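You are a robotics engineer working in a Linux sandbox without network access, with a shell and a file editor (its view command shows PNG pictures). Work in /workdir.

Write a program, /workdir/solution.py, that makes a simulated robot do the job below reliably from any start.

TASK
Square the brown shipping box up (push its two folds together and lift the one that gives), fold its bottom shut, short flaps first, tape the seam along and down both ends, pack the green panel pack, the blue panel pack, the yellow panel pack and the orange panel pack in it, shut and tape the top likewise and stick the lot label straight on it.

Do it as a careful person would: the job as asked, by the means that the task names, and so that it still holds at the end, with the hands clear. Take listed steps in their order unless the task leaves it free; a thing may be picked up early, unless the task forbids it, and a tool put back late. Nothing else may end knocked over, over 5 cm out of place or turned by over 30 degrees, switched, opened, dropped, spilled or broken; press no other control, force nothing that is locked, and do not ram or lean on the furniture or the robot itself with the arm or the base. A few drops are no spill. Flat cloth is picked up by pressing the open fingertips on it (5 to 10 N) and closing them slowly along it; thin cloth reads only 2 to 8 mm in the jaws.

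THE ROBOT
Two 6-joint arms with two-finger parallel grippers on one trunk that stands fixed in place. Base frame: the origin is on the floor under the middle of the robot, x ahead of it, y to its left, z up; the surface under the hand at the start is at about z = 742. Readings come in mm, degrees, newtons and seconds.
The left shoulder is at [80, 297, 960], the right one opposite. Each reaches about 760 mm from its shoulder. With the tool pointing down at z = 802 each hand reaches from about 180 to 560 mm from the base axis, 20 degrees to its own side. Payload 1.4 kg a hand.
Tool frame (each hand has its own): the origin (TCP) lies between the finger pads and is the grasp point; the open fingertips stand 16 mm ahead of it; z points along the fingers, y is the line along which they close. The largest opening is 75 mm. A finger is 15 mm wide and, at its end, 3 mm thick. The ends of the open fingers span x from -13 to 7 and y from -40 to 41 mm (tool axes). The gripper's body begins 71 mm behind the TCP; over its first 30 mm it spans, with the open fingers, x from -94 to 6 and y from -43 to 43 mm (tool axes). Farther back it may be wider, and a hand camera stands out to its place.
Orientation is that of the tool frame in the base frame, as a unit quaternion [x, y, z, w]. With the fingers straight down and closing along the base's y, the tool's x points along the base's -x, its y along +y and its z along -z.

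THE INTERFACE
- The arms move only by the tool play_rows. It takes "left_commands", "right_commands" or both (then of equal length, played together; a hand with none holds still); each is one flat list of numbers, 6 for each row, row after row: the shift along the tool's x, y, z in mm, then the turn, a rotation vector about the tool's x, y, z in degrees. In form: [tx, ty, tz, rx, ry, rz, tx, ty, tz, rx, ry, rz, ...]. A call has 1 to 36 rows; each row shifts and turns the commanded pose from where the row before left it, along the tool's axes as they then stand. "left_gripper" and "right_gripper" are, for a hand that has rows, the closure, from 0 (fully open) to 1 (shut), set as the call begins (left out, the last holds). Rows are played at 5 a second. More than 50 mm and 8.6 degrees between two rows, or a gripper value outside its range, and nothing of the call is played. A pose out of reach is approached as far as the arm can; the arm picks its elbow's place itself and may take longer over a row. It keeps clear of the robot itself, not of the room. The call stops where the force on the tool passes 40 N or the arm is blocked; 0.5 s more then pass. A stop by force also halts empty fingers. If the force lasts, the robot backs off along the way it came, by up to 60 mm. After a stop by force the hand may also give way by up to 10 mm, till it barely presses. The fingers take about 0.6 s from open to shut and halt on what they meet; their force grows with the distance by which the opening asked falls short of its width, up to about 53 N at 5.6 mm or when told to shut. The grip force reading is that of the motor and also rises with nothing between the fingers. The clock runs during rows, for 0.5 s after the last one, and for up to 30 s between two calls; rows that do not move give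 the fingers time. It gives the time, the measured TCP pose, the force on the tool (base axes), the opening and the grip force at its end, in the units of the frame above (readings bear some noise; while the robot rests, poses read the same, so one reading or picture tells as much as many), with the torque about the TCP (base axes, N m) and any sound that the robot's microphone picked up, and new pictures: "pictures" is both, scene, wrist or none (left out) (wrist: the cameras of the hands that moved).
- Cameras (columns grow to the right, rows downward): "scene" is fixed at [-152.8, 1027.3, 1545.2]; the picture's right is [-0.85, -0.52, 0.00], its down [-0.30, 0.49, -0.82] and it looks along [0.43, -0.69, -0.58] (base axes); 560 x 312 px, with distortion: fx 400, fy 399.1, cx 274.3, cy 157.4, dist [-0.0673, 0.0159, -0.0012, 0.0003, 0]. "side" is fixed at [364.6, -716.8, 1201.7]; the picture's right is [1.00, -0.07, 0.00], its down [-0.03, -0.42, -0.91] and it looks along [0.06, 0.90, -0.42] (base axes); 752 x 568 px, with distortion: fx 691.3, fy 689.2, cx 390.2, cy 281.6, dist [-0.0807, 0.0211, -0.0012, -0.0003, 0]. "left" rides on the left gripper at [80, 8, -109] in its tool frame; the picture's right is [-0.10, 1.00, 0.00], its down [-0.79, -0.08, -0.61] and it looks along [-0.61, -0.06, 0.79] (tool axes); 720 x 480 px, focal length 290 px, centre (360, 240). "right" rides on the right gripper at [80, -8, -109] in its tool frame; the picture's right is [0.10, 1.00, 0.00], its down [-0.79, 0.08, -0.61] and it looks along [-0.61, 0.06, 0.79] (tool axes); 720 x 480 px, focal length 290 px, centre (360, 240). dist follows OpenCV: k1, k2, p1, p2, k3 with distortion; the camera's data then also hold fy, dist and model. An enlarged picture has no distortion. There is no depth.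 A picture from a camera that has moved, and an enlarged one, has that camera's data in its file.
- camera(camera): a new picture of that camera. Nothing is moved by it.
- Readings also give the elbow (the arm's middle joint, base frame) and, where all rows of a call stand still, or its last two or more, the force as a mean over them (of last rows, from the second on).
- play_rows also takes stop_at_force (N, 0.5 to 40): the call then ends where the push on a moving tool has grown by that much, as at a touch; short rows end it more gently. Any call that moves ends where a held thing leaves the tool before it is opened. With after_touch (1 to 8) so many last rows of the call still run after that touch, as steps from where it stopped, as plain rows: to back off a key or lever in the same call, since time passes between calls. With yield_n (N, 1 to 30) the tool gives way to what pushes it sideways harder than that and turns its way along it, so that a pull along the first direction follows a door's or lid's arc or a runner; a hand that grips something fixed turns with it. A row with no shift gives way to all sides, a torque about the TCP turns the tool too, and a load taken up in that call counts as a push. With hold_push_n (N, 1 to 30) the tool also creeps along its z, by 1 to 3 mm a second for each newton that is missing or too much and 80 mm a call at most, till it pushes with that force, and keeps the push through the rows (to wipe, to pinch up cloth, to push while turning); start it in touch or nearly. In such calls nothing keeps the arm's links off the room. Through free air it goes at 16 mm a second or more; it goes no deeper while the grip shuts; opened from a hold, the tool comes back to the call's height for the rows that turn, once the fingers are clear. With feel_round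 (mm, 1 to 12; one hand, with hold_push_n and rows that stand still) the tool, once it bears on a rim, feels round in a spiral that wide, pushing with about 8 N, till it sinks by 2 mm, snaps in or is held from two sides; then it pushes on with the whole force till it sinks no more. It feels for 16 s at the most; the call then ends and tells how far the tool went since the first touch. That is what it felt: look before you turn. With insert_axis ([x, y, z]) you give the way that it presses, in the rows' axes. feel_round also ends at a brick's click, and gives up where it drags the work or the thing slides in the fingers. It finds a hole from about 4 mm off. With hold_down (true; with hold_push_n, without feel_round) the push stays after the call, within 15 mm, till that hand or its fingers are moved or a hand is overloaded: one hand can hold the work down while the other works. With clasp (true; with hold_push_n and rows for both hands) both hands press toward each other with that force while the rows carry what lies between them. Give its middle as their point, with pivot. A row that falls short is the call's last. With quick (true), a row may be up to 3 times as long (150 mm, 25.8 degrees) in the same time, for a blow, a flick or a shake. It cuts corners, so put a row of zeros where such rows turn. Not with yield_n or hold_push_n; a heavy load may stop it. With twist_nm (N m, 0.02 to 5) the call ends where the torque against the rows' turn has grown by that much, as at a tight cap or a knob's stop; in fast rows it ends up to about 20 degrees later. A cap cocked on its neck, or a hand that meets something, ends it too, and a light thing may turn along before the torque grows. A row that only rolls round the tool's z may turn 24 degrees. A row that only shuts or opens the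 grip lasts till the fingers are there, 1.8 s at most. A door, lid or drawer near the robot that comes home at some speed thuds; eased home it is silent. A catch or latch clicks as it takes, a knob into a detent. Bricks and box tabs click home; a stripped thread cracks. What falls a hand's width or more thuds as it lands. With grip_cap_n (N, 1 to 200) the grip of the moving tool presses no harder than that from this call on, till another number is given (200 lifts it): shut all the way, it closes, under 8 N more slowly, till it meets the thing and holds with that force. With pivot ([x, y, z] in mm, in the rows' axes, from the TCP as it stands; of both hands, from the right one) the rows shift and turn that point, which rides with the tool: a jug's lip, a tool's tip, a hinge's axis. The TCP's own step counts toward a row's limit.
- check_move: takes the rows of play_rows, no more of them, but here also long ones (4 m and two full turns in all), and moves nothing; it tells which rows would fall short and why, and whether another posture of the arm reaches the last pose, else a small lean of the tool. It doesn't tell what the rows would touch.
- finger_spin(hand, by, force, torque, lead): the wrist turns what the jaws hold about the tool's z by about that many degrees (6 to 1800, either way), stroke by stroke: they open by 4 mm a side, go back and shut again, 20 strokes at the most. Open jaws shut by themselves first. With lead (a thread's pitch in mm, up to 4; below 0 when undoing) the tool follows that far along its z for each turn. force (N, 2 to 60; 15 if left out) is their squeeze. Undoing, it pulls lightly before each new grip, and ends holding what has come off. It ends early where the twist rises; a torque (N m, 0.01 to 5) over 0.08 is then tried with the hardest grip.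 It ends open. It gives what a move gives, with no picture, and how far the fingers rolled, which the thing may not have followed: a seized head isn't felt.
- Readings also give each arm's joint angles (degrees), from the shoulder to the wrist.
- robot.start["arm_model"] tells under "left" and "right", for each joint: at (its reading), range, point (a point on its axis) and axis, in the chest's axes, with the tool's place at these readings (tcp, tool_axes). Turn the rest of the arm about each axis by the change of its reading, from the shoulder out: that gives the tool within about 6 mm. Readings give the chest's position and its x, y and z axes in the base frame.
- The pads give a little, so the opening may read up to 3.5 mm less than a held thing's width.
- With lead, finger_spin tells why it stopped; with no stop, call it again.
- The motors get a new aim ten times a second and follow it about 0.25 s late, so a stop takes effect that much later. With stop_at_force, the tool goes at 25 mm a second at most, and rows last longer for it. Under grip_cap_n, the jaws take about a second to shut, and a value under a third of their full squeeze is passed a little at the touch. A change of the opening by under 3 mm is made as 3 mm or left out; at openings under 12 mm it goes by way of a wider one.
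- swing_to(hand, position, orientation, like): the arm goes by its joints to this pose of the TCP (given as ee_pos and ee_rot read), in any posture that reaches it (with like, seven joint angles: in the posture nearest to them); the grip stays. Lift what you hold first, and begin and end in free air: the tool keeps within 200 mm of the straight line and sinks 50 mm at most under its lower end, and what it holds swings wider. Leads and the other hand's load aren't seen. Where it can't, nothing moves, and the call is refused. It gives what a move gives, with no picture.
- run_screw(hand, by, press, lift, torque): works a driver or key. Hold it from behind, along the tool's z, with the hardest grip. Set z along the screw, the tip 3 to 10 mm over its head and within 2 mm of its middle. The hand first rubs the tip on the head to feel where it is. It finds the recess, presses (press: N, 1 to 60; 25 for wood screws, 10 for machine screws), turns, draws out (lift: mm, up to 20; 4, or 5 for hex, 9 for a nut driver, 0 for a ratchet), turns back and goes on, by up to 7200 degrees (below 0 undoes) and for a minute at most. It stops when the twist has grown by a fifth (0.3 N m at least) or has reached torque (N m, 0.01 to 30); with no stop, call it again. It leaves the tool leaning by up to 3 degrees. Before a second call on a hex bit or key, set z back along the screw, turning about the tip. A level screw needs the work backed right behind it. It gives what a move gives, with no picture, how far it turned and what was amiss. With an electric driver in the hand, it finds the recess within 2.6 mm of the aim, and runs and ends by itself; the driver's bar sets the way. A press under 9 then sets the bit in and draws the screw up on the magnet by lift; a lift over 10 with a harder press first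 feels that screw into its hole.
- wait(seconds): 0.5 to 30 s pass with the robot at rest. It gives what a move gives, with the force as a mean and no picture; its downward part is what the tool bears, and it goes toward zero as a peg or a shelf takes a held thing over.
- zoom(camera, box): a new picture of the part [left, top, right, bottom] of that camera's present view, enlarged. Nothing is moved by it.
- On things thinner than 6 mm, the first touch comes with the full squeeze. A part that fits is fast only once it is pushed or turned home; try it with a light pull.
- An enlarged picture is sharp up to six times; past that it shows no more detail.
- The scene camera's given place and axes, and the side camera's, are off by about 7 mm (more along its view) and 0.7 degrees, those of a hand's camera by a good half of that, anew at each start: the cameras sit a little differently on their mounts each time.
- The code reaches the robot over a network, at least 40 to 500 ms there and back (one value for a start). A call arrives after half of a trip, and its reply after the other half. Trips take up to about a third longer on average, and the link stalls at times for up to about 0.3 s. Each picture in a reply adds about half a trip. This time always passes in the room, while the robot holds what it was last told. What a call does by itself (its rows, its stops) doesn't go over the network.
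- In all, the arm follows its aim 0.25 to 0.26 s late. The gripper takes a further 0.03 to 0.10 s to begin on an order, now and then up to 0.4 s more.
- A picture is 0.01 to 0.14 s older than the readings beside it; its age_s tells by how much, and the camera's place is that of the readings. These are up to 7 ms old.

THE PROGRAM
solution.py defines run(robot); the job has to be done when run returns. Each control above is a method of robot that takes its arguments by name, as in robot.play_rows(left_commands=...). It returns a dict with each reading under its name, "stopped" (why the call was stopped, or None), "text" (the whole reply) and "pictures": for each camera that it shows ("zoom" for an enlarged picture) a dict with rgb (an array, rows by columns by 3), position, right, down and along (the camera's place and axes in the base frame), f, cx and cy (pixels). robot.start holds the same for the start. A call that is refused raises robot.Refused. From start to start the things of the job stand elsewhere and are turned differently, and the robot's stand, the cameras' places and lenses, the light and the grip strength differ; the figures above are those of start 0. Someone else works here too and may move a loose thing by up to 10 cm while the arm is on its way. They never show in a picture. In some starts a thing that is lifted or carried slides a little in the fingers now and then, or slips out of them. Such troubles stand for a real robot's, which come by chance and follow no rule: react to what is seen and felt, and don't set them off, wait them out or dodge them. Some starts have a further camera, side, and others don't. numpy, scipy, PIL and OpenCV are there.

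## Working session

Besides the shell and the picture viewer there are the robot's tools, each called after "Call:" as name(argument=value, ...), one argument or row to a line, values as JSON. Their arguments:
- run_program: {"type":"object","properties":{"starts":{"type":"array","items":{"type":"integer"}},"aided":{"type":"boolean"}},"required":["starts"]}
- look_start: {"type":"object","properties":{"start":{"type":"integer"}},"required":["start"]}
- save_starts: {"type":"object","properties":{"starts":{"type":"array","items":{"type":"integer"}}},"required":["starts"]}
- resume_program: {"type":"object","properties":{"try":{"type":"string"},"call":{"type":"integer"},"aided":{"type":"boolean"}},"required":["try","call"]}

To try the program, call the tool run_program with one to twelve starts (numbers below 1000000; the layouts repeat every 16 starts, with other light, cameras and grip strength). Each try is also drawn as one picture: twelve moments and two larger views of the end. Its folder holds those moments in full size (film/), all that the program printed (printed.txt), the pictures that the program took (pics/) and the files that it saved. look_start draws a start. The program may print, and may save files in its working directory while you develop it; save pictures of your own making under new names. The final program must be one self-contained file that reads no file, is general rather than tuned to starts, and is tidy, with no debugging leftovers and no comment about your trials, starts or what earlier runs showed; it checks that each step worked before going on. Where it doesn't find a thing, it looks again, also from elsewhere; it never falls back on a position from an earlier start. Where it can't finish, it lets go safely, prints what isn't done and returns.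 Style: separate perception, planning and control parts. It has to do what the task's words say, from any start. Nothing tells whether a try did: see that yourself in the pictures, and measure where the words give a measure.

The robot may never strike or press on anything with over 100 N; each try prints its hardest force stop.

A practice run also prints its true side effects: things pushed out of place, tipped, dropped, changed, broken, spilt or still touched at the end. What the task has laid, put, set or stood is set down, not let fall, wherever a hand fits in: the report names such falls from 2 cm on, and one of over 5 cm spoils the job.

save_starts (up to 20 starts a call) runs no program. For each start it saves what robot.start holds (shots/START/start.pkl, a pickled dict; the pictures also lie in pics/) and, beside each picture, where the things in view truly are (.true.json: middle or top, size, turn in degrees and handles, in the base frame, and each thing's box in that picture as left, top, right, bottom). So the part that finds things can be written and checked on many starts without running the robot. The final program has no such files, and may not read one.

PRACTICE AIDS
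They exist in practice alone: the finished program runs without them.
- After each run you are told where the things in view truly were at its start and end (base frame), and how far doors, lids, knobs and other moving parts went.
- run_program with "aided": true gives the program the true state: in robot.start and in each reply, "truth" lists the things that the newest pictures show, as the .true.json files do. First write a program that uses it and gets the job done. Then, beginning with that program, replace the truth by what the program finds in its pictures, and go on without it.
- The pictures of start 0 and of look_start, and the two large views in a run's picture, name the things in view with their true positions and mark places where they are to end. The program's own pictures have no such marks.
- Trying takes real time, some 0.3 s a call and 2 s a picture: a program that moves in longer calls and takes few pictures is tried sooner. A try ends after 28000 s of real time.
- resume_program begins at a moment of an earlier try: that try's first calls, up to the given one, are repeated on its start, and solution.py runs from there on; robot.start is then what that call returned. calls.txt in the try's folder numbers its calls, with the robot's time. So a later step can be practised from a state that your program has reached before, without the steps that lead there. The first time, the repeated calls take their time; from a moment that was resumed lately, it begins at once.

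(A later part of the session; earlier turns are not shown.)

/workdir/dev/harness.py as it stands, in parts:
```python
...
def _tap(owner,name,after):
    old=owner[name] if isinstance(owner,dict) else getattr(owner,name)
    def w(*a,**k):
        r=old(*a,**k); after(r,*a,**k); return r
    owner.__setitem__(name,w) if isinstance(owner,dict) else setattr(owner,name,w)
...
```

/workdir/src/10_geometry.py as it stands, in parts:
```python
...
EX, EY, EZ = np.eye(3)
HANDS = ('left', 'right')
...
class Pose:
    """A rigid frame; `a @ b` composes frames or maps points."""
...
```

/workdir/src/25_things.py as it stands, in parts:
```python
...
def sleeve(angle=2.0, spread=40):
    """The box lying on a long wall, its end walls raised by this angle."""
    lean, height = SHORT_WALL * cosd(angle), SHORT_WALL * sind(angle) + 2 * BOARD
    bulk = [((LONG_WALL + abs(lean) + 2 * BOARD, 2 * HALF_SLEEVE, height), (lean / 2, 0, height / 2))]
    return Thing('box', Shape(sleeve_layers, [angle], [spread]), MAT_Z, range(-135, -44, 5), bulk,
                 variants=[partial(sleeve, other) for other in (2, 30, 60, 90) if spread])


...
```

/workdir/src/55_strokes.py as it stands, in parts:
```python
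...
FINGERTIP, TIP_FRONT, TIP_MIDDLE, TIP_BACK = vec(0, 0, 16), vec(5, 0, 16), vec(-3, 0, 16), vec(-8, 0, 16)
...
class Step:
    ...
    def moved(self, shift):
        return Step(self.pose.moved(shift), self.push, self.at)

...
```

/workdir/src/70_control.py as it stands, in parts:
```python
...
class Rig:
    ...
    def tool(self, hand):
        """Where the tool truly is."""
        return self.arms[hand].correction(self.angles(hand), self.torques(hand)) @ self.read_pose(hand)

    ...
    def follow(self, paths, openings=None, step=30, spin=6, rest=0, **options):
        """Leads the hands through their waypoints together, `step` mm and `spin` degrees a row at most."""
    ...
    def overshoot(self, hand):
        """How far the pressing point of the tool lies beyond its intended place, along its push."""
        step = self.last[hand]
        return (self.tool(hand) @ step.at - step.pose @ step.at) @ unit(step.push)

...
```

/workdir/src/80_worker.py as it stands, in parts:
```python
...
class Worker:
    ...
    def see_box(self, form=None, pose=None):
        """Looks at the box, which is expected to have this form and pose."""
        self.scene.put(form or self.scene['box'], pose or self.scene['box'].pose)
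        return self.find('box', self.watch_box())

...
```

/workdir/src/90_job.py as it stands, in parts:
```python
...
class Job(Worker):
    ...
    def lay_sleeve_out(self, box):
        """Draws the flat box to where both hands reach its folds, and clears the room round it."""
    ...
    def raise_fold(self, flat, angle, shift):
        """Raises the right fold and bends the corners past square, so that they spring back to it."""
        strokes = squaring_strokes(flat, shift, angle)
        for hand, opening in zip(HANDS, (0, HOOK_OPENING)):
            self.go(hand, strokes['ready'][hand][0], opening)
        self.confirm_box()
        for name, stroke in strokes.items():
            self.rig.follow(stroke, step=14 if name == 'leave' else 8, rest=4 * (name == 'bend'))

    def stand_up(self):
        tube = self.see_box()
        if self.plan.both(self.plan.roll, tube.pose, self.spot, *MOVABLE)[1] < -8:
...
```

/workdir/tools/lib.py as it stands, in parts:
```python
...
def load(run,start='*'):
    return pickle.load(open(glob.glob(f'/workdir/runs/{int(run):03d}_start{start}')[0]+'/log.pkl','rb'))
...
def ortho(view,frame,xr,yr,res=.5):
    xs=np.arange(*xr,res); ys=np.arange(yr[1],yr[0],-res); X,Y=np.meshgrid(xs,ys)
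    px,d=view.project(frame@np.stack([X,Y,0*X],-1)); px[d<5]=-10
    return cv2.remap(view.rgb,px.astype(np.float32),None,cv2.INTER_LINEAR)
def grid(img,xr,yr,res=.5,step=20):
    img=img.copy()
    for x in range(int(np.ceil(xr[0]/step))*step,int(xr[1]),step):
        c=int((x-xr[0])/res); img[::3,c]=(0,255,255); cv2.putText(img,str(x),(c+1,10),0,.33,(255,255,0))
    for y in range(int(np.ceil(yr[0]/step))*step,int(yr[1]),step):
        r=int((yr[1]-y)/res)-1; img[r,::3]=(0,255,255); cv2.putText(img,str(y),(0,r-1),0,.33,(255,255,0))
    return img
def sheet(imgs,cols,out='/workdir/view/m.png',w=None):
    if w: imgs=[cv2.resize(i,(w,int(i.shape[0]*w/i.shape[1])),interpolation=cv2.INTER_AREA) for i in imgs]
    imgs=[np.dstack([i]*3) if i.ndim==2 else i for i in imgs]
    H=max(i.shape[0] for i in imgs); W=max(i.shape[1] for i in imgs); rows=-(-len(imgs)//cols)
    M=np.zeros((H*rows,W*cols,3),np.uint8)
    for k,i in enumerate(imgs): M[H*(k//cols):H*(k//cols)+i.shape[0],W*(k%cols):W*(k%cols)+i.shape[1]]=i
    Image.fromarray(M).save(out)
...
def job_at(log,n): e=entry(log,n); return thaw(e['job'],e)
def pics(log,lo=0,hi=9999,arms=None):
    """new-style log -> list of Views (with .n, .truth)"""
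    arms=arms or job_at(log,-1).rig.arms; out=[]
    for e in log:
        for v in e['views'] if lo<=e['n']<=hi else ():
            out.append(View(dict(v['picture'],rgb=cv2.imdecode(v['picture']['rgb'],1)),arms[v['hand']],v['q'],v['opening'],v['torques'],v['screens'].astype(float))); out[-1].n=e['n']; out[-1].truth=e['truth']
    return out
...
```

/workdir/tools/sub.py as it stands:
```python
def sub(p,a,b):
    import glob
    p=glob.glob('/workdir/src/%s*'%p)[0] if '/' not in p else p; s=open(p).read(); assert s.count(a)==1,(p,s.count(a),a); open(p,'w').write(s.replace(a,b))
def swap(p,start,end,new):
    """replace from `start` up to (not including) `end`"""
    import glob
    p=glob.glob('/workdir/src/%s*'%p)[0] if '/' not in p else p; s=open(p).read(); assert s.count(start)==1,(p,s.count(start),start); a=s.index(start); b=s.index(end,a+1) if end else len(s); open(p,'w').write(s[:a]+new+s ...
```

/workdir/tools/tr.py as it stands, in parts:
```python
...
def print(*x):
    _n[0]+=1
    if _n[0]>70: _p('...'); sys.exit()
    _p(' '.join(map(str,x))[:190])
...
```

View /workdir/runs/107_start188/film.png

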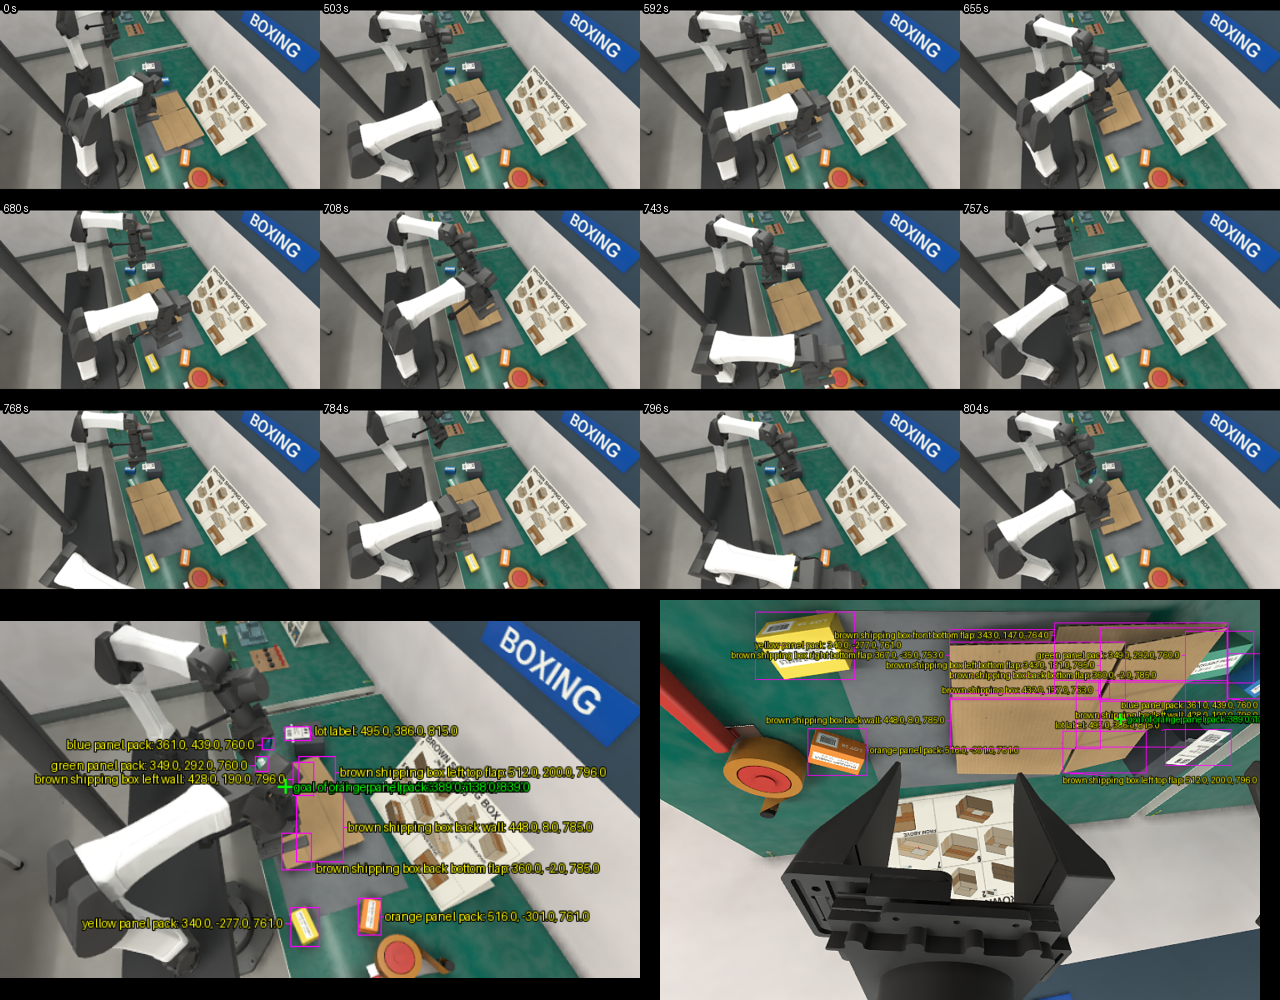

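```bash
cd /workdir && sed -n 56,165p src/55_strokes.py
```

```text
def touch(point, normal, R, force=0, away=0, drag=(0, 0, 0)):
    """The shut fingertips pressing on a surface along its inward normal, or standing off from it."""
    lead = (cuboid((16, 5, 0)) @ (normal @ R)).max()
    return tip_step(Pose(), point - normal * (away + lead), R, TIP_MIDDLE, normal * force + drag)


def attitudes(toward, leans=(50, 35, 20), sways=(0, 20, -20, 35, -35, 50, -50)):
    """Attitudes of a tool that points down and leans toward a level direction."""
    return [axes(-EZ + toward * np.tan(np.radians(a)) + np.cross(EZ, toward) * np.tan(np.radians(b)), turn(EZ, spin) @ -toward)
            for a in leans for b in sways for spin in (0, 45, -45, 90, -90, 135, -135, 180)]


def dragging_path(flat, goal, hand, force=8):
    """One hand's part in drawing the flat box over the table, with a fingertip on top that is steep enough to take it along."""
    def at(part, force=0, away=0, drag=(0, 0, 0)):
        spot = flat.blend(goal, part) @ point
        return touch(spot, -EZ, lean(outward(hand, spot), 12, -outward(hand, spot)), force, away, drag)
    point = (-50, -25, 9) if hand == 'left' else (170, -25, 11)
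    way = goal @ point - flat @ point
    drag = way / (np.linalg.norm(way) + 10) * force * .45
    return [at(0, 0, 40), at(0), at(0, force)] + [at(part, force, 0, drag) for part in (0, .5, 1)] + [at(1, force), at(1), at(1, 0, 40)]


def fold_stop(flat, force=0, away=0, height=1.5, slant=30, down=0):
    """The left fingertip behind the left fold."""
    return tip_step(flat, (-LONG_WALL / 2 - 3 - away, 0, height), lean(EX, slant, -EY), TIP_MIDDLE, (force, 0, -down))


def fold_lift(flat, angle, push=(0, 0, 0), radius=SHORT_WALL + 3):
    """The right fingertip at the right fold, whose end wall is raised by this angle."""
    point = (LONG_WALL / 2 + radius * cosd(angle), 0, BOARD + radius * sind(angle))
    return tip_step(flat, point, lean(-EX, 20 + min(angle, 90) / 4.5, -EY), TIP_MIDDLE, push)


def fold_pinch(flat, angle, force, away=0):
    """Both fingertips pushing the folds toward each other."""
    return {'left': fold_stop(flat, force, away, down=1), 'right': fold_lift(flat, angle, -EX * force, SHORT_WALL + 3 + away)}


def fold_hook(flat, angle, push=(0, 0, 0), away=0):
    """The right fingers astride the right fold: one fingertip on the upper wall, the other finger round the fold."""
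    slant = 25 + min(angle, 90) / 9
    depth = HOOK_OPENING * sind(slant)
    x = LONG_WALL / 2 + SHORT_WALL * cosd(angle) + 2 - (depth - 4) * np.tan(np.radians(min(slant, 90 - angle)))
    point = vec(x - HOOK_OPENING / 2 * cosd(slant) + away, 0, 2 * BOARD + SHORT_WALL * sind(angle) - depth / 2)
    return tip_step(flat, point, lean(-EX, slant, -EY), TIP_MIDDLE, push)


def fold_raising(flat, angle, right=fold_hook, extra=0):
    """Both hands squeezing the sleeve along its diagonal, so that it opens to this angle without tipping."""
    part, push = np.clip((angle - 30) / 40, 0, 1), turn(EY, -angle) @ (-6.5, 0, 3)
    return {'left': fold_stop(flat, extra - 1 - push[0], 3 * part, 1.5 + 6 * part, 30 + 15 * part), 'right': right(flat, angle, push)}


def together(stations):
    return {hand: [station[hand] for station in stations] for hand in HANDS}


def squaring_strokes(flat, shift, start=15):
    """Both hands' ways that raise the parted right fold, shift the sleeve and bend it past square."""
    shifted, halfway = flat @ Pose(EX * shift), max(start, 80)
    slant = np.interp(start, (30, 70), (30, 45))
    return {
        'ready': {'left': [fold_stop(flat, 0, 12, z, slant) for z in (30, 2)],
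                  'right': [fold_hook(flat, start, away=10).moved(EZ * z) for z in (30, 1)]},
        'hook': {'left': [fold_stop(flat, 2, 0, 2, slant, 1)], 'right': [fold_hook(flat, start, -2 * EX)]},
        'raise': together([fold_raising(flat, a) for a in np.linspace(min(start + 8, halfway), halfway, 11)]),
        'shift': together([fold_raising(at, halfway, extra=2.5 * (shift > 0)) for at in (flat, shifted)]),
        'pass': {'left': [fold_raising(shifted, min(a, 95))['left'] for a in range(90, 106, 5)],
                 'right': [fold_raising(shifted, a)['right'] for a in range(90, 106, 5)] + [fold_hook(shifted, 108, (-.5, 0, -9))]},
        'leave': {'left': [fold_stop(shifted, 0, 25, 15, 45), fold_stop(shifted @ Pose(-EY * 30), 0, 130, 130, 45)]},
        'bend': {'right': [fold_hook(shifted, a, (0, 0, -8)) for a in range(111, 136, 4)] + [fold_hook(shifted, 137, (-1, 0, -12))]},
        'ease': {'right': [fold_hook(shifted, a, away=(135 - a) / 6).moved(EZ * (135 - a) / 6) for a in range(135, 89, -5)]
                          + [fold_hook(shifted, 90, away=15).moved(EZ * 40)]}}


def pitched(angle):
    """The direction across a box that lies this far from straight up, toward its far side."""
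    return EY * sind(angle) + EZ * cosd(angle)


def end_clasp(frame, hand, pitch, force=0, away=0):
    """Both open fingertips on an end wall, the lower one a little ahead; the frame lies midway between the end walls."""
    inward = SIDE[hand] * EX
    R = axes(inward * cosd(14) + pitched(pitch) * sind(14) + pitched(pitch - 90) * sind(2), pitched(pitch))
    return tip_step(frame, -inward * (HALF_LENGTH + away), R, TIP_BACK, inward * force)


def end_pin(frame, hand, pitch, spin, force=0, away=0):
    """The shut fingertips on an end wall, nearly square to it, so that they hold it by friction."""
    inward = SIDE[hand] * EX
    R = axes(inward * cosd(15) + pitched(pitch) * sind(15), pitched(spin))
    return touch(frame @ (-inward * HALF_LENGTH), frame.R @ inward, frame.R @ R, force, away)


def clasped(at, stations, force=CLASP_FORCE):
    """A hand's way in to an end wall, pressing on it through the stations, and out again."""
    first, last = stations[0], stations[-1]
    return ([at(*first, 0, 20), at(*first, 0, 4), at(*first, force / 3, 0)] + [at(*station, force, 0) for station in stations]
            + [at(*last, force / 3, 0), at(*last, 0, 4), at(*last, 0, 20)])


def rolling_path(tube, spot, hand, pitch):
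    """One hand's part in tipping the lying sleeve onto its top flaps at the work spot; it would hang upright from the lower fingertips."""
    def at(angle, lift, force, away):
        middle = at_height(tube.blend(spot, angle / 90), MAT_Z + (HALF_SLEEVE - 1) * sind(angle) + HALF_WIDTH * cosd(angle) + lift)
        between = 34 * pitched(angle - 94) + (CLASP_OPENING + 3) / 2 * pitched(pitch + angle - 90)
        return end_clasp(middle @ Pose(between), hand, pitch + angle, force, away)
    return clasped(at, [(0, 0)] + [(angle, 15) for angle in range(0, 91, 15)] + [(90, 5), (90, 1)])
```

```bash
cd /workdir && python3 tools/tr.py 107 188 123 136 -a -h -t box | cut -c1-190; cat > /tmp/a.py <<'EOF'
import glob,pickle,numpy as np
for d in sorted(glob.glob('/workdir/runs/*_start*')):
    r=int(d.split('/')[-1][:3])
    if r not in (83,84,87,90,107): continue
    L=pickle.load(open(d+'/log.pkl','rb'))
    E=[e for e in L if e['where'][-1:]==['raise_fold'] and e['what']=='play_rows']
    o=[]
    for e in E[1:5]:
        T=e['truth']; b=T['box']; o.append('(%.0f,%.0f)y%.0f t%.0f w%.0f lz%.0f'%(*b['centre'][:2],b['yaw'],b['tilt'],T['box right wall']['now'],e['left_ee_pos'][2]))
    print(d[-12:],len(E),' | '.join(o))
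EOF
python3 /tmp/a.py
```

```text
123 235s square>raise_fold>confirm_box    box(469,66,744)y-89 t0 w20 B-0/-0/1/-0 T-0/-0/-0/-0
       conf [470.   69.2 744.8] -89.9 [18.4] share 0.98 doubt 1.2
124 238s square>raise_fold LR  l[463,201,759] F[-1,-1,0] w0.0 r[472,-182,808] F[0,0,1] w32.4 
125 239s square>raise_fold LR  l[462,186,758] F[-1,2,1] w0.0 r[471,-169,809] F[3,-2,0] w32.6 box(469,68,744)y-89 t0 w20 B-0/-0/1/-0 T-0/-0/-0/-0
126 245s square>raise_fold LR  l[461,196,756] F[-1,2,-2] w0.0 r[467,-69,896] F[-4,-5,4] w34.1 box(467,76,744)y-88 t0 w72 B-0/-0/1/-0 T-0/-0/-0/-0
127 248s square>raise_fold LR  l[464,177,756] F[-3,23,8] w0.0 r[465,-118,884] F[-3,-1,0] w32.4 box(467,61,745)y-90 t1 w58 B-0/-0/1/-0 T-0/-0/-0/-0
128 250s square>raise_fold LR  l[464,178,756] F[-2,16,6] w0.0 r[464,-89,892] F[1,-9,15] w34.6 box(468,61,744)y-90 t0 w69 B-0/-0/1/-0 T-0/-0/-0/-0
129 254s square>raise_fold L  l[427,263,877] F[0,0,-1] w0.0 box(431,157,763)y-83 t10 w21 B0/1/1/0 T0/0/-0/-0
130 259s square>raise_fold R  r[452,-29,802] F[0,-1,0] w32.4 box(432,157,763)y-84 t10 w17 B0/1/1/0 T0/0/-0/-0
131 266s square>raise_fold R  r[466,-115,939] F[-4,0,-2] w32.4 
       need look at the work 20.0
132 268s face>go>travel L  l[413,100,1000] F[-2,2,-2] w74.9 
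       need look at the work 20.0
133 270s face>go>travel R  r[417,-81,998] F[-2,-2,-1] w74.9 
134 271s see_box>watch_box>look LR  l[414,100,1000] F[0,0,0] w74.9 r[417,-81,998] F[0,0,0] w74.9 box(432,157,763)y-84 t10 w17 B0/1/1/0 T0/0/0/-0
135 271s square>see_box>watch_box    
       see box NOT FOUND
136 275s find>look_around>travel L  l[244,358,1019] F[2,0,0] w74.9 
083_start100 8 (455,-47)y-103 t0 w21 lz764 | (455,-43)y-103 t0 w73 lz773 | (447,-66)y-102 t0 w74 lz770 | (447,-67)y-102 t0 w102 lz765
083_start101 8 (484,37)y-90 t0 w20 lz759 | (484,44)y-89 t1 w74 lz760 | (485,-15)y-90 t1 w76 lz759 | (485,-15)y-90 t1 w104 lz756
083_start103 8 (412,-99)y-103 t0 w19 lz761 | (410,-92)y-103 t0 w72 lz757 | (410,-92)y-103 t0 w72 lz757 | (410,-92)y-103 t1 w106 lz757
083_start104 8 (436,-40)y-99 t0 w19 lz760 | (437,-34)y-99 t0 w72 lz758 | (434,-61)y-99 t0 w74 lz758 | (434,-61)y-99 t0 w104 lz756
083_start106 8 (449,96)y-84 t0 w20 lz763 | (446,105)y-84 t0 w72 lz758 | (450,77)y-85 t0 w75 lz760 | (450,76)y-85 t0 w103 lz759
083_start108 8 (460,28)y-90 t0 w20 lz762 | (459,36)y-90 t0 w69 lz758 | (460,8)y-90 t0 w75 lz758 | (460,8)y-90 t0 w104 lz757
083_start109 8 (436,7)y-101 t0 w19 lz760 | (435,10)y-100 t1 w77 lz760 | (419,-78)y-101 t0 w79 lz756 | (419,-78)y-101 t0 w107 lz755
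083_start110 8 (457,-13)y-98 t0 w18 lz759 | (457,-8)y-98 t1 w72 lz758 | (453,-56)y-99 t0 w72 lz759 | (453,-57)y-99 t1 w101 lz759
083_start111 8 (452,19)y-90 t0 w20 lz759 | (451,29)y-90 t0 w69 lz755 | (451,29)y-90 t0 w69 lz755 | (451,29)y-90 t1 w103 lz755
/083_start96 8 (429,109)y-94 t0 w21 lz763 | (427,113)y-93 t0 w76 lz764 | (420,-3)y-94 t0 w78 lz761 | (420,-3)y-93 t1 w105 lz760
/083_start98 8 (443,21)y-105 t0 w19 lz760 | (441,25)y-103 t0 w74 lz760 | (418,-81)y-105 t0 w72 lz762 | (418,-82)y-105 t1 w102 lz761
/083_start99 8 (439,-89)y-101 t0 w20 lz767 | (439,-86)y-101 t0 w73 lz775 | (439,-86)y-101 t0 w73 lz775 | (439,-87)y-101 t0 w106 lz768
084_start132 8 (445,-87)y-104 t0 w21 lz764 | (446,-83)y-104 t0 w74 lz772 | (446,-83)y-104 t0 w74 lz772 | (446,-83)y-105 t0 w105 lz764
084_start134 8 (405,4)y-88 t0 w20 lz759 | (401,12)y-87 t0 w70 lz756 | (401,12)y-87 t0 w70 lz756 | (401,12)y-87 t1 w105 lz755
084_start135 8 (430,-122)y-109 t0 w18 lz761 | (430,-113)y-108 t0 w70 lz758 | (430,-113)y-108 t0 w70 lz758 | (430,-113)y-108 t1 w104 lz757
084_start137 8 (423,40)y-87 t0 w6 lz761 | (424,49)y-87 t0 w68 lz759 | (427,22)y-88 t0 w72 lz759 | (427,22)y-88 t0 w101 lz759
084_start138 8 (468,99)y-86 t0 w15 lz762 | (468,107)y-86 t0 w68 lz758 | (471,87)y-87 t0 w70 lz760 | (471,87)y-87 t0 w100 lz759
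084_start139 8 (467,62)y-87 t0 w19 lz762 | (464,70)y-86 t0 w70 lz760 | (468,14)y-87 t0 w74 lz761 | (468,14)y-87 t1 w103 lz761
084_start141 8 (436,6)y-101 t0 w18 lz759 | (437,11)y-101 t1 w75 lz760 | (422,-74)y-102 t0 w77 lz756 | (422,-74)y-102 t1 w106 lz755
084_start142 8 (453,-13)y-98 t0 w18 lz762 | (453,-4)y-97 t0 w71 lz758 | (448,-61)y-98 t0 w73 lz760 | (448,-61)y-98 t0 w103 lz759
084_start144 8 (430,108)y-94 t0 w21 lz763 | (429,113)y-94 t0 w76 lz764 | (423,-1)y-95 t0 w77 lz761 | (423,-1)y-95 t1 w105 lz760
084_start145 8 (442,95)y-88 t0 w20 lz760 | (441,104)y-88 t0 w72 lz756 | (443,45)y-88 t0 w76 lz757 | (443,45)y-88 t0 w104 lz756
084_start146 8 (457,-21)y-104 t0 w18 lz762 | (458,-14)y-103 t0 w72 lz761 | (449,-63)y-105 t0 w70 lz761 | (449,-63)y-105 t0 w99 lz761
084_start147 8 (433,-99)y-102 t0 w20 lz766 | (435,-94)y-102 t0 w72 lz774 | (435,-94)y-102 t0 w73 lz774 | (435,-95)y-102 t0 w105 lz767
087_start148 8 (447,-87)y-104 t0 w19 lz765 | (448,-82)y-105 t0 w73 lz769 | (448,-82)y-105 t0 w73 lz769 | (448,-83)y-105 t0 w105 lz764
087_start149 8 (483,32)y-89 t0 w21 lz760 | (483,41)y-89 t1 w72 lz759 | (484,-21)y-89 t0 w78 lz758 | (484,-20)y-89 t0 w104 lz756
087_start151 8 (432,-123)y-108 t0 w19 lz762 | (435,-114)y-108 t0 w70 lz759 | (435,-114)y-108 t0 w70 lz758 | (435,-114)y-108 t0 w104 lz758
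087_start152 8 (437,-39)y-99 t0 w20 lz761 | (438,-29)y-99 t0 w70 lz757 | (434,-58)y-99 t0 w73 lz757 | (434,-58)y-99 t0 w103 lz756
087_start153 8 (456,109)y-85 t0 w19 lz762 | (454,116)y-85 t0 w72 lz759 | (462,60)y-86 t0 w74 lz759 | (462,60)y-86 t0 w102 lz759
087_start155 8 (465,62)y-85 t0 w20 lz762 | (464,68)y-85 t0 w71 lz760 | (470,12)y-86 t0 w74 lz762 | (470,12)y-86 t1 w103 lz760
087_start156 8 (469,26)y-89 t0 w20 lz758 | (466,32)y-88 t0 w72 lz757 | (467,5)y-89 t0 w75 lz757 | (467,5)y-89 t1 w105 lz757
087_start157 8 (437,7)y-101 t0 w18 lz757 | (435,13)y-100 t1 w75 lz760 | (418,-74)y-101 t1 w78 lz756 | (418,-75)y-101 t1 w106 lz755
087_start159 8 (450,17)y-91 t0 w20 lz759 | (450,28)y-91 t0 w69 lz755 | (450,28)y-91 t0 w69 lz755 | (450,28)y-91 t0 w103 lz754
087_start160 8 (431,122)y-90 t0 w21 lz764 | (432,126)y-90 t0 w76 lz764 | (433,39)y-91 t1 w78 lz762 | (433,39)y-91 t1 w106 lz761
087_start162 8 (470,11)y-106 t0 w19 lz760 | (469,14)y-105 t0 w74 lz761 | (446,-87)y-107 t0 w71 lz762 | (445,-88)y-107 t1 w100 lz761
087_start163 8 (434,-97)y-102 t0 w20 lz762 | (435,-88)y-102 t0 w70 lz759 | (435,-88)y-102 t0 w72 lz759 | (435,-88)y-102 t1 w104 lz759
090_start164 8 (451,-50)y-103 t0 w21 lz760 | (451,-40)y-103 t0 w72 lz756 | (445,-72)y-103 t0 w75 lz756 | (445,-72)y-103 t0 w104 lz755
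090_start165 8 (485,36)y-90 t0 w21 lz758 | (484,43)y-89 t1 w72 lz760 | (484,-16)y-90 t0 w75 lz757 | (484,-16)y-90 t1 w104 lz756
090_start166 8 (404,0)y-88 t0 w20 lz760 | (403,7)y-88 t0 w72 lz756 | (403,7)y-88 t0 w72 lz756 | (403,7)y-88 t0 w104 lz756
090_start167 8 (432,-121)y-108 t0 w19 lz761 | (431,-112)y-107 t0 w70 lz757 | (431,-112)y-107 t0 w70 lz757 | (431,-112)y-107 t1 w106 lz757
090_start168 8 (435,-43)y-99 t0 w20 lz761 | (436,-34)y-99 t0 w71 lz759 | (434,-62)y-99 t1 w73 lz759 | (434,-61)y-99 t0 w102 lz756
090_start169 8 (422,38)y-87 t0 w19 lz762 | (421,46)y-87 t0 w70 lz759 | (424,16)y-87 t0 w76 lz760 | (424,16)y-87 t0 w105 lz759
090_start170 8 (463,97)y-85 t0 w19 lz762 | (462,105)y-84 t0 w72 lz758 | (467,79)y-85 t0 w74 lz759 | (466,79)y-85 t0 w102 lz759
090_start171 8 (465,58)y-87 t0 w20 lz760 | (462,65)y-86 t0 w71 lz761 | (466,9)y-87 t0 w75 lz762 | (466,9)y-87 t1 w104 lz761
090_start172 8 (468,37)y-88 t0 w20 lz760 | (467,45)y-88 t0 w71 lz759 | (469,16)y-89 t0 w75 lz757 | (469,16)y-89 t1 w105 lz757
090_start173 8 (436,4)y-100 t0 w20 lz759 | (437,9)y-100 t1 w75 lz759 | (430,-46)y-101 t0 w77 lz756 | (430,-46)y-101 t0 w104 lz755
090_start178 8 (442,13)y-104 t0 w19 lz760 | (441,19)y-104 t0 w73 lz760 | (418,-88)y-106 t0 w72 lz762 | (418,-88)y-106 t1 w102 lz761
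090_start179 8 (429,-46)y-103 t0 w19 lz761 | (430,-37)y-102 t0 w72 lz758 | (424,-67)y-103 t0 w75 lz759 | (424,-67)y-103 t0 w104 lz758
107_start180 8 (448,-83)y-105 t0 w20 lz763 | (449,-79)y-105 t0 w73 lz773 | (441,-102)y-105 t0 w73 lz771 | (441,-103)y-105 t0 w103 lz767
107_start181 8 (485,32)y-89 t0 w19 lz760 | (484,39)y-89 t1 w72 lz759 | (485,-23)y-89 t1 w78 lz760 | (485,-23)y-89 t0 w105 lz756
107_start182 8 (403,-4)y-88 t0 w20 lz759 | (401,4)y-88 t0 w70 lz756 | (401,4)y-88 t0 w70 lz756 | (401,4)y-88 t0 w103 lz756
107_start183 8 (429,-122)y-108 t0 w20 lz765 | (430,-118)y-107 t0 w72 lz772 | (430,-118)y-107 t0 w72 lz772 | (430,-118)y-107 t0 w106 lz764
107_start184 8 (437,-43)y-99 t0 w19 lz760 | (438,-34)y-99 t0 w70 lz759 | (435,-62)y-99 t0 w73 lz757 | (435,-62)y-99 t0 w103 lz756
107_start185 8 (423,41)y-87 t0 w20 lz760 | (424,49)y-87 t0 w71 lz759 | (427,20)y-87 t0 w75 lz759 | (427,20)y-87 t1 w105 lz759
107_start186 8 (465,98)y-85 t0 w18 lz761 | (460,106)y-84 t0 w71 lz757 | (465,86)y-86 t0 w70 lz759 | (465,86)y-86 t1 w98 lz759
107_start187 8 (465,65)y-83 t0 w19 lz760 | (464,71)y-83 t0 w72 lz760 | (471,15)y-84 t1 w76 lz761 | (471,15)y-84 t1 w106 lz760
107_start188 8 (469,68)y-89 t0 w20 lz758 | (467,76)y-88 t0 w72 lz756 | (467,61)y-90 t1 w58 lz756 | (468,61)y-90 t0 w69 lz756
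107_start189 8 (438,5)y-101 t0 w19 lz760 | (438,9)y-101 t0 w75 lz759 | (427,-48)y-101 t0 w78 lz756 | (427,-48)y-101 t0 w106 lz756
107_start190 8 (453,-12)y-98 t0 w18 lz763 | (454,-1)y-98 t0 w69 lz758 | (453,-27)y-98 t0 w71 lz759 | (453,-27)y-98 t0 w102 lz758
107_start191 8 (449,18)y-91 t0 w20 lz760 | (449,28)y-91 t0 w70 lz755 | (449,28)y-91 t0 w70 lz755 | (449,28)y-91 t0 w102 lz754
```

```bash
cd /workdir && cat > /tmp/a.py <<'EOF'
exec(open('/workdir/tools/lib.py').read())
for run,st in ((107,188),(90,172),(87,156),(83,108),(107,186),(107,181),(107,189),(107,187),(107,185)):
    L=load(run,st); E=[e for e in L if e['where'][-1:]==['raise_fold'] and e['what']=='play_rows']
    o=[]
    for e in E[1:5]:
        j=job_at(L,e['n']); r=j.rig; o.append('%s F%s ov%.0f/%.0f'%(np.round(r.tool('left')@TIP_MIDDLE)[1:],np.round(e['left_force'])[1:],r.overshoot('left'),r.overshoot('right')))
    print(st,' | '.join(o))
L=load(107,188); V=pics(L,117,123)
ims=[grid(ortho(v,Pose((0,0,742)),(380,560),(120,280),.4),(380,560),(120,280),.4) for v in V if v.arm.hand=='left']
sheet(ims,2)
EOF
python3 /tmp/a.py
```

```text
188 [180. 745.] F[2. 1.] ov6/14 | [188. 743.] F[ 2. -2.] ov-62/33 | [170. 743.] F[23.  8.] ov-44/8 | [171. 743.] F[16.  6.] ovnan/-0
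172 [149. 745.] F[3. 1.] ov4/16 | [157. 744.] F[4. 2.] ov-35/16 | [129. 743.] F[ 6. -0.] ov-6/-7 | [129. 743.] F[ 2. -2.] ovnan/-3
156 [137. 744.] F[3. 3.] ov5/15 | [145. 744.] F[ 5. -1.] ov-33/15 | [117. 743.] F[ 6. -2.] ov-5/-7 | [117. 744.] F[ 2. -1.] ovnan/-4
108 [140. 748.] F[1. 0.] ov4/15 | [150. 745.] F[ 4. -2.] ov-35/15 | [121. 744.] F[ 6. -2.] ov-7/-7 | [122. 745.] F[ 3. -1.] ovnan/-3
186 [205. 745.] F[1. 0.] ov5/18 | [214. 744.] F[3. 0.] ov-34/15 | [192. 744.] F[10.  1.] ov-12/-4 | [193. 744.] F[4. 1.] ovnan/-8
181 [146. 745.] F[1. 0.] ov5/17 | [154. 746.] F[2. 0.] ov-63/34 | [ 91. 746.] F[ 3. -0.] ov-0/-7 | [ 93. 743.] F[ 1. -2.] ovnan/-1
189 [112. 744.] F[2. 2.] ov4/16 | [119. 744.] F[ 3. -1.] ov-63/32 | [ 61. 742.] F[ 6. -2.] ov-4/-9 | [ 61. 742.] F[ 2. -0.] ovnan/-2
187 [174. 748.] F[1. 0.] ov5/14 | [181. 748.] F[2. 0.] ov-62/30 | [125. 748.] F[ 6. -0.] ov-5/-9 | [125. 748.] F[3. 1.] ovnan/-4
185 [153. 744.] F[1. 1.] ov4/16 | [162. 743.] F[4. 1.] ov-34/16 | [133. 743.] F[8. 2.] ov-5/-7 | [133. 744.] F[ 3. -0.] ovnan/-2/workdir/src/10_geometry.py:37: RuntimeWarning: invalid value encountered in divide
  return v / np.linalg.norm(v)
```

View /workdir/view/m.png

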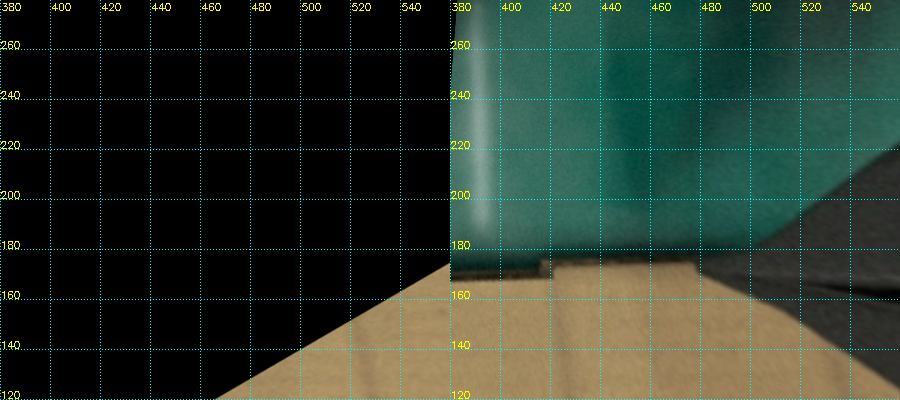

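```bash
cd /workdir && cat > /tmp/e.py <<'EOF'
exec(open('/workdir/tools/sub.py').read())
sub('55',"3 * part, 1.5 + 6 * part, 30 + 15 * part)","3 * part, 1.5 + 6 * part + 7 * part ** 4, 30 + 15 * part)")
sub('55','''so that it opens to this angle without tipping."""''','''so that it opens to this angle without tipping; the left tip rises off the mat."""''')
sub('90','''            self.rig.follow(stroke, step=14 if name == 'leave' else 8, rest=4 * (name == 'bend'))
''','''            self.rig.follow(stroke, step=14 if name == 'leave' else 8, rest=4 * (name == 'bend'))
            if name == 'shift' and self.rig.overshoot('left') < -28:
                return self.rig.follow({hand: (strokes['ready'][hand] + strokes['raise'][hand])[::-1] for hand in HANDS}, step=8)
''')
EOF
python3 /tmp/e.py
cat > dev/x8.py <<'EOF'
def main(job):
    SPY.step=1
    box=job.scene['box']
    _tap(Rig,'follow',lambda r,g,*a,**k:print(g.tool('left')@TIP_MIDDLE,g.reading['left_force']))
    box,shift=job.lay_sleeve_out(box)
    job.raise_fold(box.pose, box.joints[0], shift)
    job.see_box(sleeve(88), box.pose @ Pose(EX * shift))
EOF
./build.py 107_188:119 dev/x8.py
```

```text
resume 107_start188 call 119 step 1
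```

Call:
resume_program(
  try="107_start188",
  call=119,
  aided=true,
)

```text
start 188: the program ran to its end; ended at 266 s after 14 calls; force stops 0; side effects: none; picture: runs/108_start188/film.png
truly, at the start (base frame, mm): brown shipping box middle [527.0, 34.0, 744.0], turned -84.0 degrees; green panel pack middle [349.0, 292.0, 760.0], turned 102.0 degrees; brown shipping box inside top [483.0, 29.0, 820.0], turned -84.0 degrees; blue panel pack middle [572.0, 258.0, 760.0], turned 172.0 degrees; yellow panel pack middle [340.0, -277.0, 761.0], turned -80.0 degrees; orange panel pack middle [516.0, -301.0, 761.0], turned -119.0 degrees; lot label middle [495.0, 386.0, 815.0], turned -100.0 degrees; brown shipping box back bottom flap middle [454.0, -124.0, 753.0], turned to 0.0 degrees (shut 90.0, open 0.0); brown shipping box right bottom flap middle [462.0, -159.0, 746.0], turned to -0.0 degrees (shut 90.0, open 0.0); brown shipping box front bottom flap middle [439.0, 25.0, 744.0], turned to 0.0 degrees (shut 90.0, open 0.0); brown shipping box left bottom flap middle [439.0, 60.0, 750.0], turned to 0.0 degrees (shut 90.0, open 0.0); brown shipping box back wall middle [543.0, -115.0, 753.0], turned to 178.0 degrees (shut 90.0, open 0.0); brown shipping box right wall middle [546.0, -150.0, 746.0], turned to 2.0 degrees (shut 90.0, open 0.0); brown shipping box left wall middle [523.0, 69.0, 750.0], turned to 2.0 degrees (shut 90.0, open 0.0); brown shipping box back top flap middle [631.0, -106.0, 753.0], turned to 0.0 degrees (shut 90.0, open 0.0); brown shipping box right top flap middle [631.0, -141.0, 746.0], turned to -0.0 degrees (shut 90.0, open 0.0)
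truly, at the end (base frame, mm): brown shipping box middle [466.0, 66.0, 744.0], turned -89.0 degrees; green panel pack middle [349.0, 292.0, 760.0], turned 102.0 degrees; brown shipping box inside top [422.0, 65.0, 820.0], turned -89.0 degrees; blue panel pack middle [361.0, 439.0, 760.0], turned 160.0 degrees; yellow panel pack middle [340.0, -277.0, 761.0], turned -80.0 degrees; orange panel pack middle [516.0, -301.0, 761.0], turned -119.0 degrees; lot label middle [495.0, 386.0, 815.0], turned -100.0 degrees; brown shipping box back bottom flap middle [379.0, -76.0, 801.0], turned to -0.0 degrees (shut 90.0, open 0.0); brown shipping box back wall middle [468.0, -74.0, 801.0], turned to 159.0 degrees (shut 90.0, open 0.0); brown shipping box right bottom flap middle [384.0, -116.0, 771.0], turned to -0.0 degrees (shut 90.0, open 0.0); brown shipping box right wall middle [469.0, -115.0, 771.0], turned to 21.0 degrees (shut 90.0, open 0.0); brown shipping box left bottom flap middle [381.0, 105.0, 774.0], turned to -0.0 degrees (shut 90.0, open 0.0); brown shipping box left wall middle [466.0, 106.0, 774.0], turned to 21.0 degrees (shut 90.0, open 0.0); brown shipping box back top flap middle [557.0, -73.0, 801.0], turned to -0.0 degrees (shut 90.0, open 0.0); brown shipping box right top flap middle [554.0, -114.0, 771.0], turned to -0.0 degrees (shut 90.0, open 0.0); brown shipping box front bottom flap middle [377.0, 64.0, 744.0], turned to 1.0 degrees (shut 90.0, open 0.0)
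truly, parts that move: brown shipping box back bottom flap turns from 90 (shut) to 0 (open) degrees: 0 at the start, 0 to 0 on the way, -0 at the end; brown shipping box right bottom flap turns from 90 (shut) to 0 (open) degrees: -0 at the start, -0 to -0 on the way, -0 at the end; brown shipping box front bottom flap turns from 90 (shut) to 0 (open) degrees: 0 at the start, 0 to 1 on the way, 1 at the end; brown shipping box left bottom flap turns from 90 (shut) to 0 (open) degrees: 0 at the start, 0 to 0 on the way, -0 at the end; brown shipping box back wall turns from 90 (shut) to 0 (open) degrees: 178 at the start, 111.2 to 178 on the way, 159 at the end; brown shipping box right wall turns from 90 (shut) to 0 (open) degrees: 2 at the start, 2 to 68.8 on the way, 21 at the end; brown shipping box left wall turns from 90 (shut) to 0 (open) degrees: 2 at the start, 2 to 68.8 on the way, 21 at the end; brown shipping box back top flap turns from 90 (shut) to 0 (open) degrees: 0 at the start, 0 to 0 on the way, -0 at the end
[124] [464.3 194.4 745.4] [-0.8, -0.3, 1.6]
[125] [463.3 180.  743.7] [-1.9, 1.3, 0.1]
[126] [460.3 192.7 744.5] [0.7, 3.2, -2.9]
[127] [460.  169.6 743.2] [-1.1, 21.8, 6.6]
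[129] [460.4 191.8 768. ] [-0.1, -0.7, -1.0]
```

```bash
cd /workdir && cat > /tmp/e.py <<'EOF'
exec(open('/workdir/tools/sub.py').read())
sub('55',"3 * part, 1.5 + 6 * part + 7 * part ** 4, 30 + 15 * part)","3 * part, 1.5 + 6 * part, 30 + 15 * part)")
sub('55','''so that it opens to this angle without tipping; the left tip rises off the mat."""''','''so that it opens to this angle without tipping."""''')
sub('90','''            if name == 'shift' and self.rig.overshoot('left') < -28:
                return self.rig.follow({hand: (strokes['ready'][hand] + strokes['raise'][hand])[::-1] for hand in HANDS}, step=8)
''','''            if name == 'shift' and not self.finish_shift(stroke):
                self.rig.follow({hand: (strokes['ready'][hand] + strokes['raise'][hand])[::-1] for hand in HANDS}, step=8)
                break

    def finish_shift(self, stroke):
        """Repeats the shift with the left fingertip higher if that is caught, as on the mat's edge; tells whether it got there."""
        rig, (left, right) = self.rig, stroke.values()
        for lift in (15, 24):
            if rig.overshoot('left') < -20:
                rig.follow({'left': left[:1] + [step.moved(EZ * lift) for step in left], 'right': right[:1] + right}, step=8)
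        return rig.overshoot('left') > -25
''')
EOF
python3 /tmp/e.py; ./build.py 107_188:119 dev/x8.py
```

```text
resume 107_start188 call 119 step 1
```

Call:
resume_program(
  try="107_start188",
  call=119,
  aided=true,
)

```text
start 188: the program ran to its end; ended at 276 s after 17 calls; force stops 0; side effects: none; picture: runs/109_start188/film.png
truly, at the start (base frame, mm): brown shipping box middle [527.0, 34.0, 744.0], turned -84.0 degrees; green panel pack middle [349.0, 292.0, 760.0], turned 102.0 degrees; brown shipping box inside top [483.0, 29.0, 820.0], turned -84.0 degrees; blue panel pack middle [572.0, 258.0, 760.0], turned 172.0 degrees; yellow panel pack middle [340.0, -277.0, 761.0], turned -80.0 degrees; orange panel pack middle [516.0, -301.0, 761.0], turned -119.0 degrees; lot label middle [495.0, 386.0, 815.0], turned -100.0 degrees; brown shipping box back bottom flap middle [454.0, -124.0, 753.0], turned to 0.0 degrees (shut 90.0, open 0.0); brown shipping box right bottom flap middle [462.0, -159.0, 746.0], turned to -0.0 degrees (shut 90.0, open 0.0); brown shipping box front bottom flap middle [439.0, 25.0, 744.0], turned to 0.0 degrees (shut 90.0, open 0.0); brown shipping box left bottom flap middle [439.0, 60.0, 750.0], turned to 0.0 degrees (shut 90.0, open 0.0); brown shipping box back wall middle [543.0, -115.0, 753.0], turned to 178.0 degrees (shut 90.0, open 0.0); brown shipping box right wall middle [546.0, -150.0, 746.0], turned to 2.0 degrees (shut 90.0, open 0.0); brown shipping box left wall middle [523.0, 69.0, 750.0], turned to 2.0 degrees (shut 90.0, open 0.0); brown shipping box back top flap middle [631.0, -106.0, 753.0], turned to 0.0 degrees (shut 90.0, open 0.0); brown shipping box right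 top flap middle [631.0, -141.0, 746.0], turned to -0.0 degrees (shut 90.0, open 0.0)
truly, at the end (base frame, mm): brown shipping box middle [468.0, 8.0, 744.0], turned -88.0 degrees; green panel pack middle [349.0, 292.0, 760.0], turned 102.0 degrees; brown shipping box inside top [423.0, 6.0, 820.0], turned -88.0 degrees; blue panel pack middle [361.0, 439.0, 760.0], turned 160.0 degrees; yellow panel pack middle [340.0, -277.0, 761.0], turned -80.0 degrees; orange panel pack middle [516.0, -301.0, 761.0], turned -119.0 degrees; lot label middle [495.0, 386.0, 815.0], turned -100.0 degrees; brown shipping box back bottom flap middle [379.0, 1.0, 897.0], turned to -0.0 degrees (shut 90.0, open 0.0); brown shipping box back wall middle [468.0, 4.0, 897.0], turned to 91.7 degrees (shut 90.0, open 0.0); brown shipping box right bottom flap middle [386.0, -109.0, 820.0], turned to -0.0 degrees (shut 90.0, open 0.0); brown shipping box left bottom flap middle [380.0, 115.0, 821.0], turned to -0.0 degrees (shut 90.0, open 0.0); brown shipping box right wall middle [471.0, -106.0, 821.0], turned to 88.3 degrees (shut 90.0, open 0.0); brown shipping box left wall middle [464.0, 118.0, 821.0], turned to 88.3 degrees (shut 90.0, open 0.0); brown shipping box back top flap middle [557.0, 6.0, 897.0], turned to -0.0 degrees (shut 90.0, open 0.0); brown shipping box right top flap middle [556.0, -103.0, 820.0], turned to -0.0 degrees (shut 90.0, open 0.0); brown shipping box left top flap middle [549.0, 120.0, 821.0], turned to -0.0 degrees (shut 90.0, open 0.0)
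truly, parts that move: brown shipping box back bottom flap turns from 90 (shut) to 0 (open) degrees: 0 at the start, 0 to 0 on the way, -0 at the end; brown shipping box right bottom flap turns from 90 (shut) to 0 (open) degrees: -0 at the start, -0 to -0 on the way, -0 at the end; brown shipping box front bottom flap turns from 90 (shut) to 0 (open) degrees: 0 at the start, 0 to 1 on the way, 1 at the end; brown shipping box left bottom flap turns from 90 (shut) to 0 (open) degrees: 0 at the start, 0 to 0 on the way, -0 at the end; brown shipping box back wall turns from 90 (shut) to 0 (open) degrees: 178 at the start, 45 to 178 on the way, 91.7 at the end; brown shipping box right wall turns from 90 (shut) to 0 (open) degrees: 2 at the start, 2 to 135 on the way, 88.3 at the end; brown shipping box left wall turns from 90 (shut) to 0 (open) degrees: 2 at the start, 2 to 135 on the way, 88.3 at the end; brown shipping box back top flap turns from 90 (shut) to 0 (open) degrees: 0 at the start, 0 to 0 on the way, -0 at the end
[124] [463.8 193.3 745.6] [-3.1, -0.4, 1.9]
[125] [463.8 179.7 744.3] [-1.7, 1.5, 1.4]
[126] [462.5 187.4 743.8] [-0.1, 3.1, -1.3]
[127] [461.6 169.4 743.2] [-3.0, 24.0, 9.1]
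[128] [461.1 127.3 754. ] [-0.5, 5.9, -1.7]
[129] [461.1 128.4 745. ] [-1.5, 2.6, -0.2]
[130] [431.9 248.8 867.6] [1.4, 0.3, 0.2]
[131] [432.  248.8 867.5] [-0.2, -0.5, -0.1]
[132] [432.  248.8 867.5] [0.8, 0.5, -0.4]
```

```bash
cd /workdir && python3 tools/tr.py 107 183 118 175 -h -t green | cut -c1-170 | head -44; python3 - <<'EOF'
import pickle
L=pickle.load(open('/workdir/runs/107_start183/log.pkl','rb'))
print([(e['n'],round(e['cpu']),e['where'][-3:]) for e in L if e.get('cpu',0)>6])
print([(s,e['time']) for e in L for s in e['say'] if s.startswith('STEP')])
EOF
python3 tools/tr.py 107 191 553 582 -t gun | cut -c1-170 | head
```

```text
118 303s face>go>travel R  r[363,-220,1008] F[-1,0,-1] w74.6 green(317,171,760)y103 t0
120 304s square>see_box>watch_box    
       see box [ 425.3 -122.3  741.2] -108.0 [88.3] share 0.85 doubt 0.47 | STEP 2 stand it bottom up
124 308s stand_up>see_box>watch_box    
       see box [ 424.9 -122.7  741.1] -107.9 [88.3] share 0.85 doubt 0.54
       need stand the box up 3.05
       need grip the green panel pack 20.0
127 314s move_pack>take_pack>take    
       see green [316.2 170.6 780.3] 102.9 [] share 1.0 doubt 1.43
128 317s move_pack>take_pack>take L  l[314,168,815] F[-1,0,0] w71.8 green(354,207,760)y106 t0
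133 331s move_pack>take_pack>take L  l[314,171,849] F[0,0,-1] w57.8 
       PRINT Trying again: the grip on the green panel pack missed.
134 333s move_box>make_room>recover LR  l[312,172,898] F[0,0,0] w57.8 r[353,-233,1052] F[-1,1,-1] w74.6 
       need grip the green panel pack 20.0
137 335s move_pack>take_pack>take    
       see green [352.9 206.1 780.4] 105.5 [] share 1.0 doubt 1.39 | need grip the green panel pack 20.0
140 339s move_pack>take_pack>take    
       see green [352.7 206.7 780.2] 105.9 [] share 1.0 doubt 1.42
147 352s take_pack>take>check_load    
       load True [ 4.6  0.  -5.6]
148 356s move_pack>take_pack>take L  l[350,208,827] F[0,0,-2] w45.4 green(352,207,813)y106 t1
       need put the green panel pack aside 20.0
149 357s set_down>go>travel L  l[295,220,827] F[3,0,-2] w45.4 green(298,220,814)y116 t1
150 358s set_down>check_load>look L  l[295,220,827] F[1,0,-1] w45.4 green(298,220,814)y117 t1
151 358s move_pack>set_down>check_load    
       load True [ 4.3  0.  -6.2]
152 361s make_room>move_pack>set_down L  l[297,219,782] F[0,0,-2] w45.4 green(301,219,768)y117 t0
153 363s make_room>move_pack>set_down L  l[298,219,773] F[0,1,1] w45.4 green(301,219,760)y117 t0
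158 368s move_pack>set_down>let_lie    
       see green [299.7 217.2 780.3] 116.7 [] share 1.0 doubt 1.43 | need grip the blue panel pack 19.99
161 374s move_pack>take_pack>take    
       see blue [548.4  86.8 779.5] 170.6 [] share 1.0 doubt 1.07
170 388s take_pack>take>check_load    
       load True [ 5.4 -0.7 -5.1]
171 392s move_pack>take_pack>take L  l[543,88,827] F[3,0,-3] w47.2 
       need put the blue panel pack aside 20.0
174 399s move_pack>set_down>check_load    
       load True [ 4.8 -1.1 -4.8]
[(23, 10, ['survey', 'look_around', 'travel']), (39, 21, ['face', 'go', 'travel'])]
[('STEP 0 look the table over', 0.0), ('STEP 1 square the box up', 88.7), ('STEP 2 stand it bottom up', 303.7), ('STEP 3 fold the bottom shut', 442.0), ('STEP 4 tape the bottom', 526.7), ('STEP 5 turn the box upright', 747.0), ('STEP 6 pack the green panel pack', 831.8), ('STEP 7 pack the blue panel pack', 916.1), ('STEP 8 pack the yellow panel pack', 976.0), ('STEP 9 pack the orange panel pack', 1037.2), ('STEP 10 fold the top shut', 1133.3), ('STEP 11 tape the top', 1226.2), ('STEP 12 put the tape gun back', 1409.3), ('STEP 13 lay the lot label on', 1448.3), ('STEP 14 press it down', 1515.2), ('STEP 15 take the hands clear', 1542.9)]
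553 963s tape>lay_tape R   gun(217,167,1095)y-47 t91
554 969s set_down>go>travel R   gun(516,-368,769)y-123 t0 stopped:stopped in row 28 (right hand): the held thing left the tool; the comm
       PRINT Trying again: a move was stopped in row 28 (right hand): the held thing left the tool.
560 977s box_on_spot>see_box>watch_box    
       see box [389.7 -33.7 845.7] -49.1 [-3.5 90.  90.  88.9 90.8] share 0.99 doubt 0.55
```

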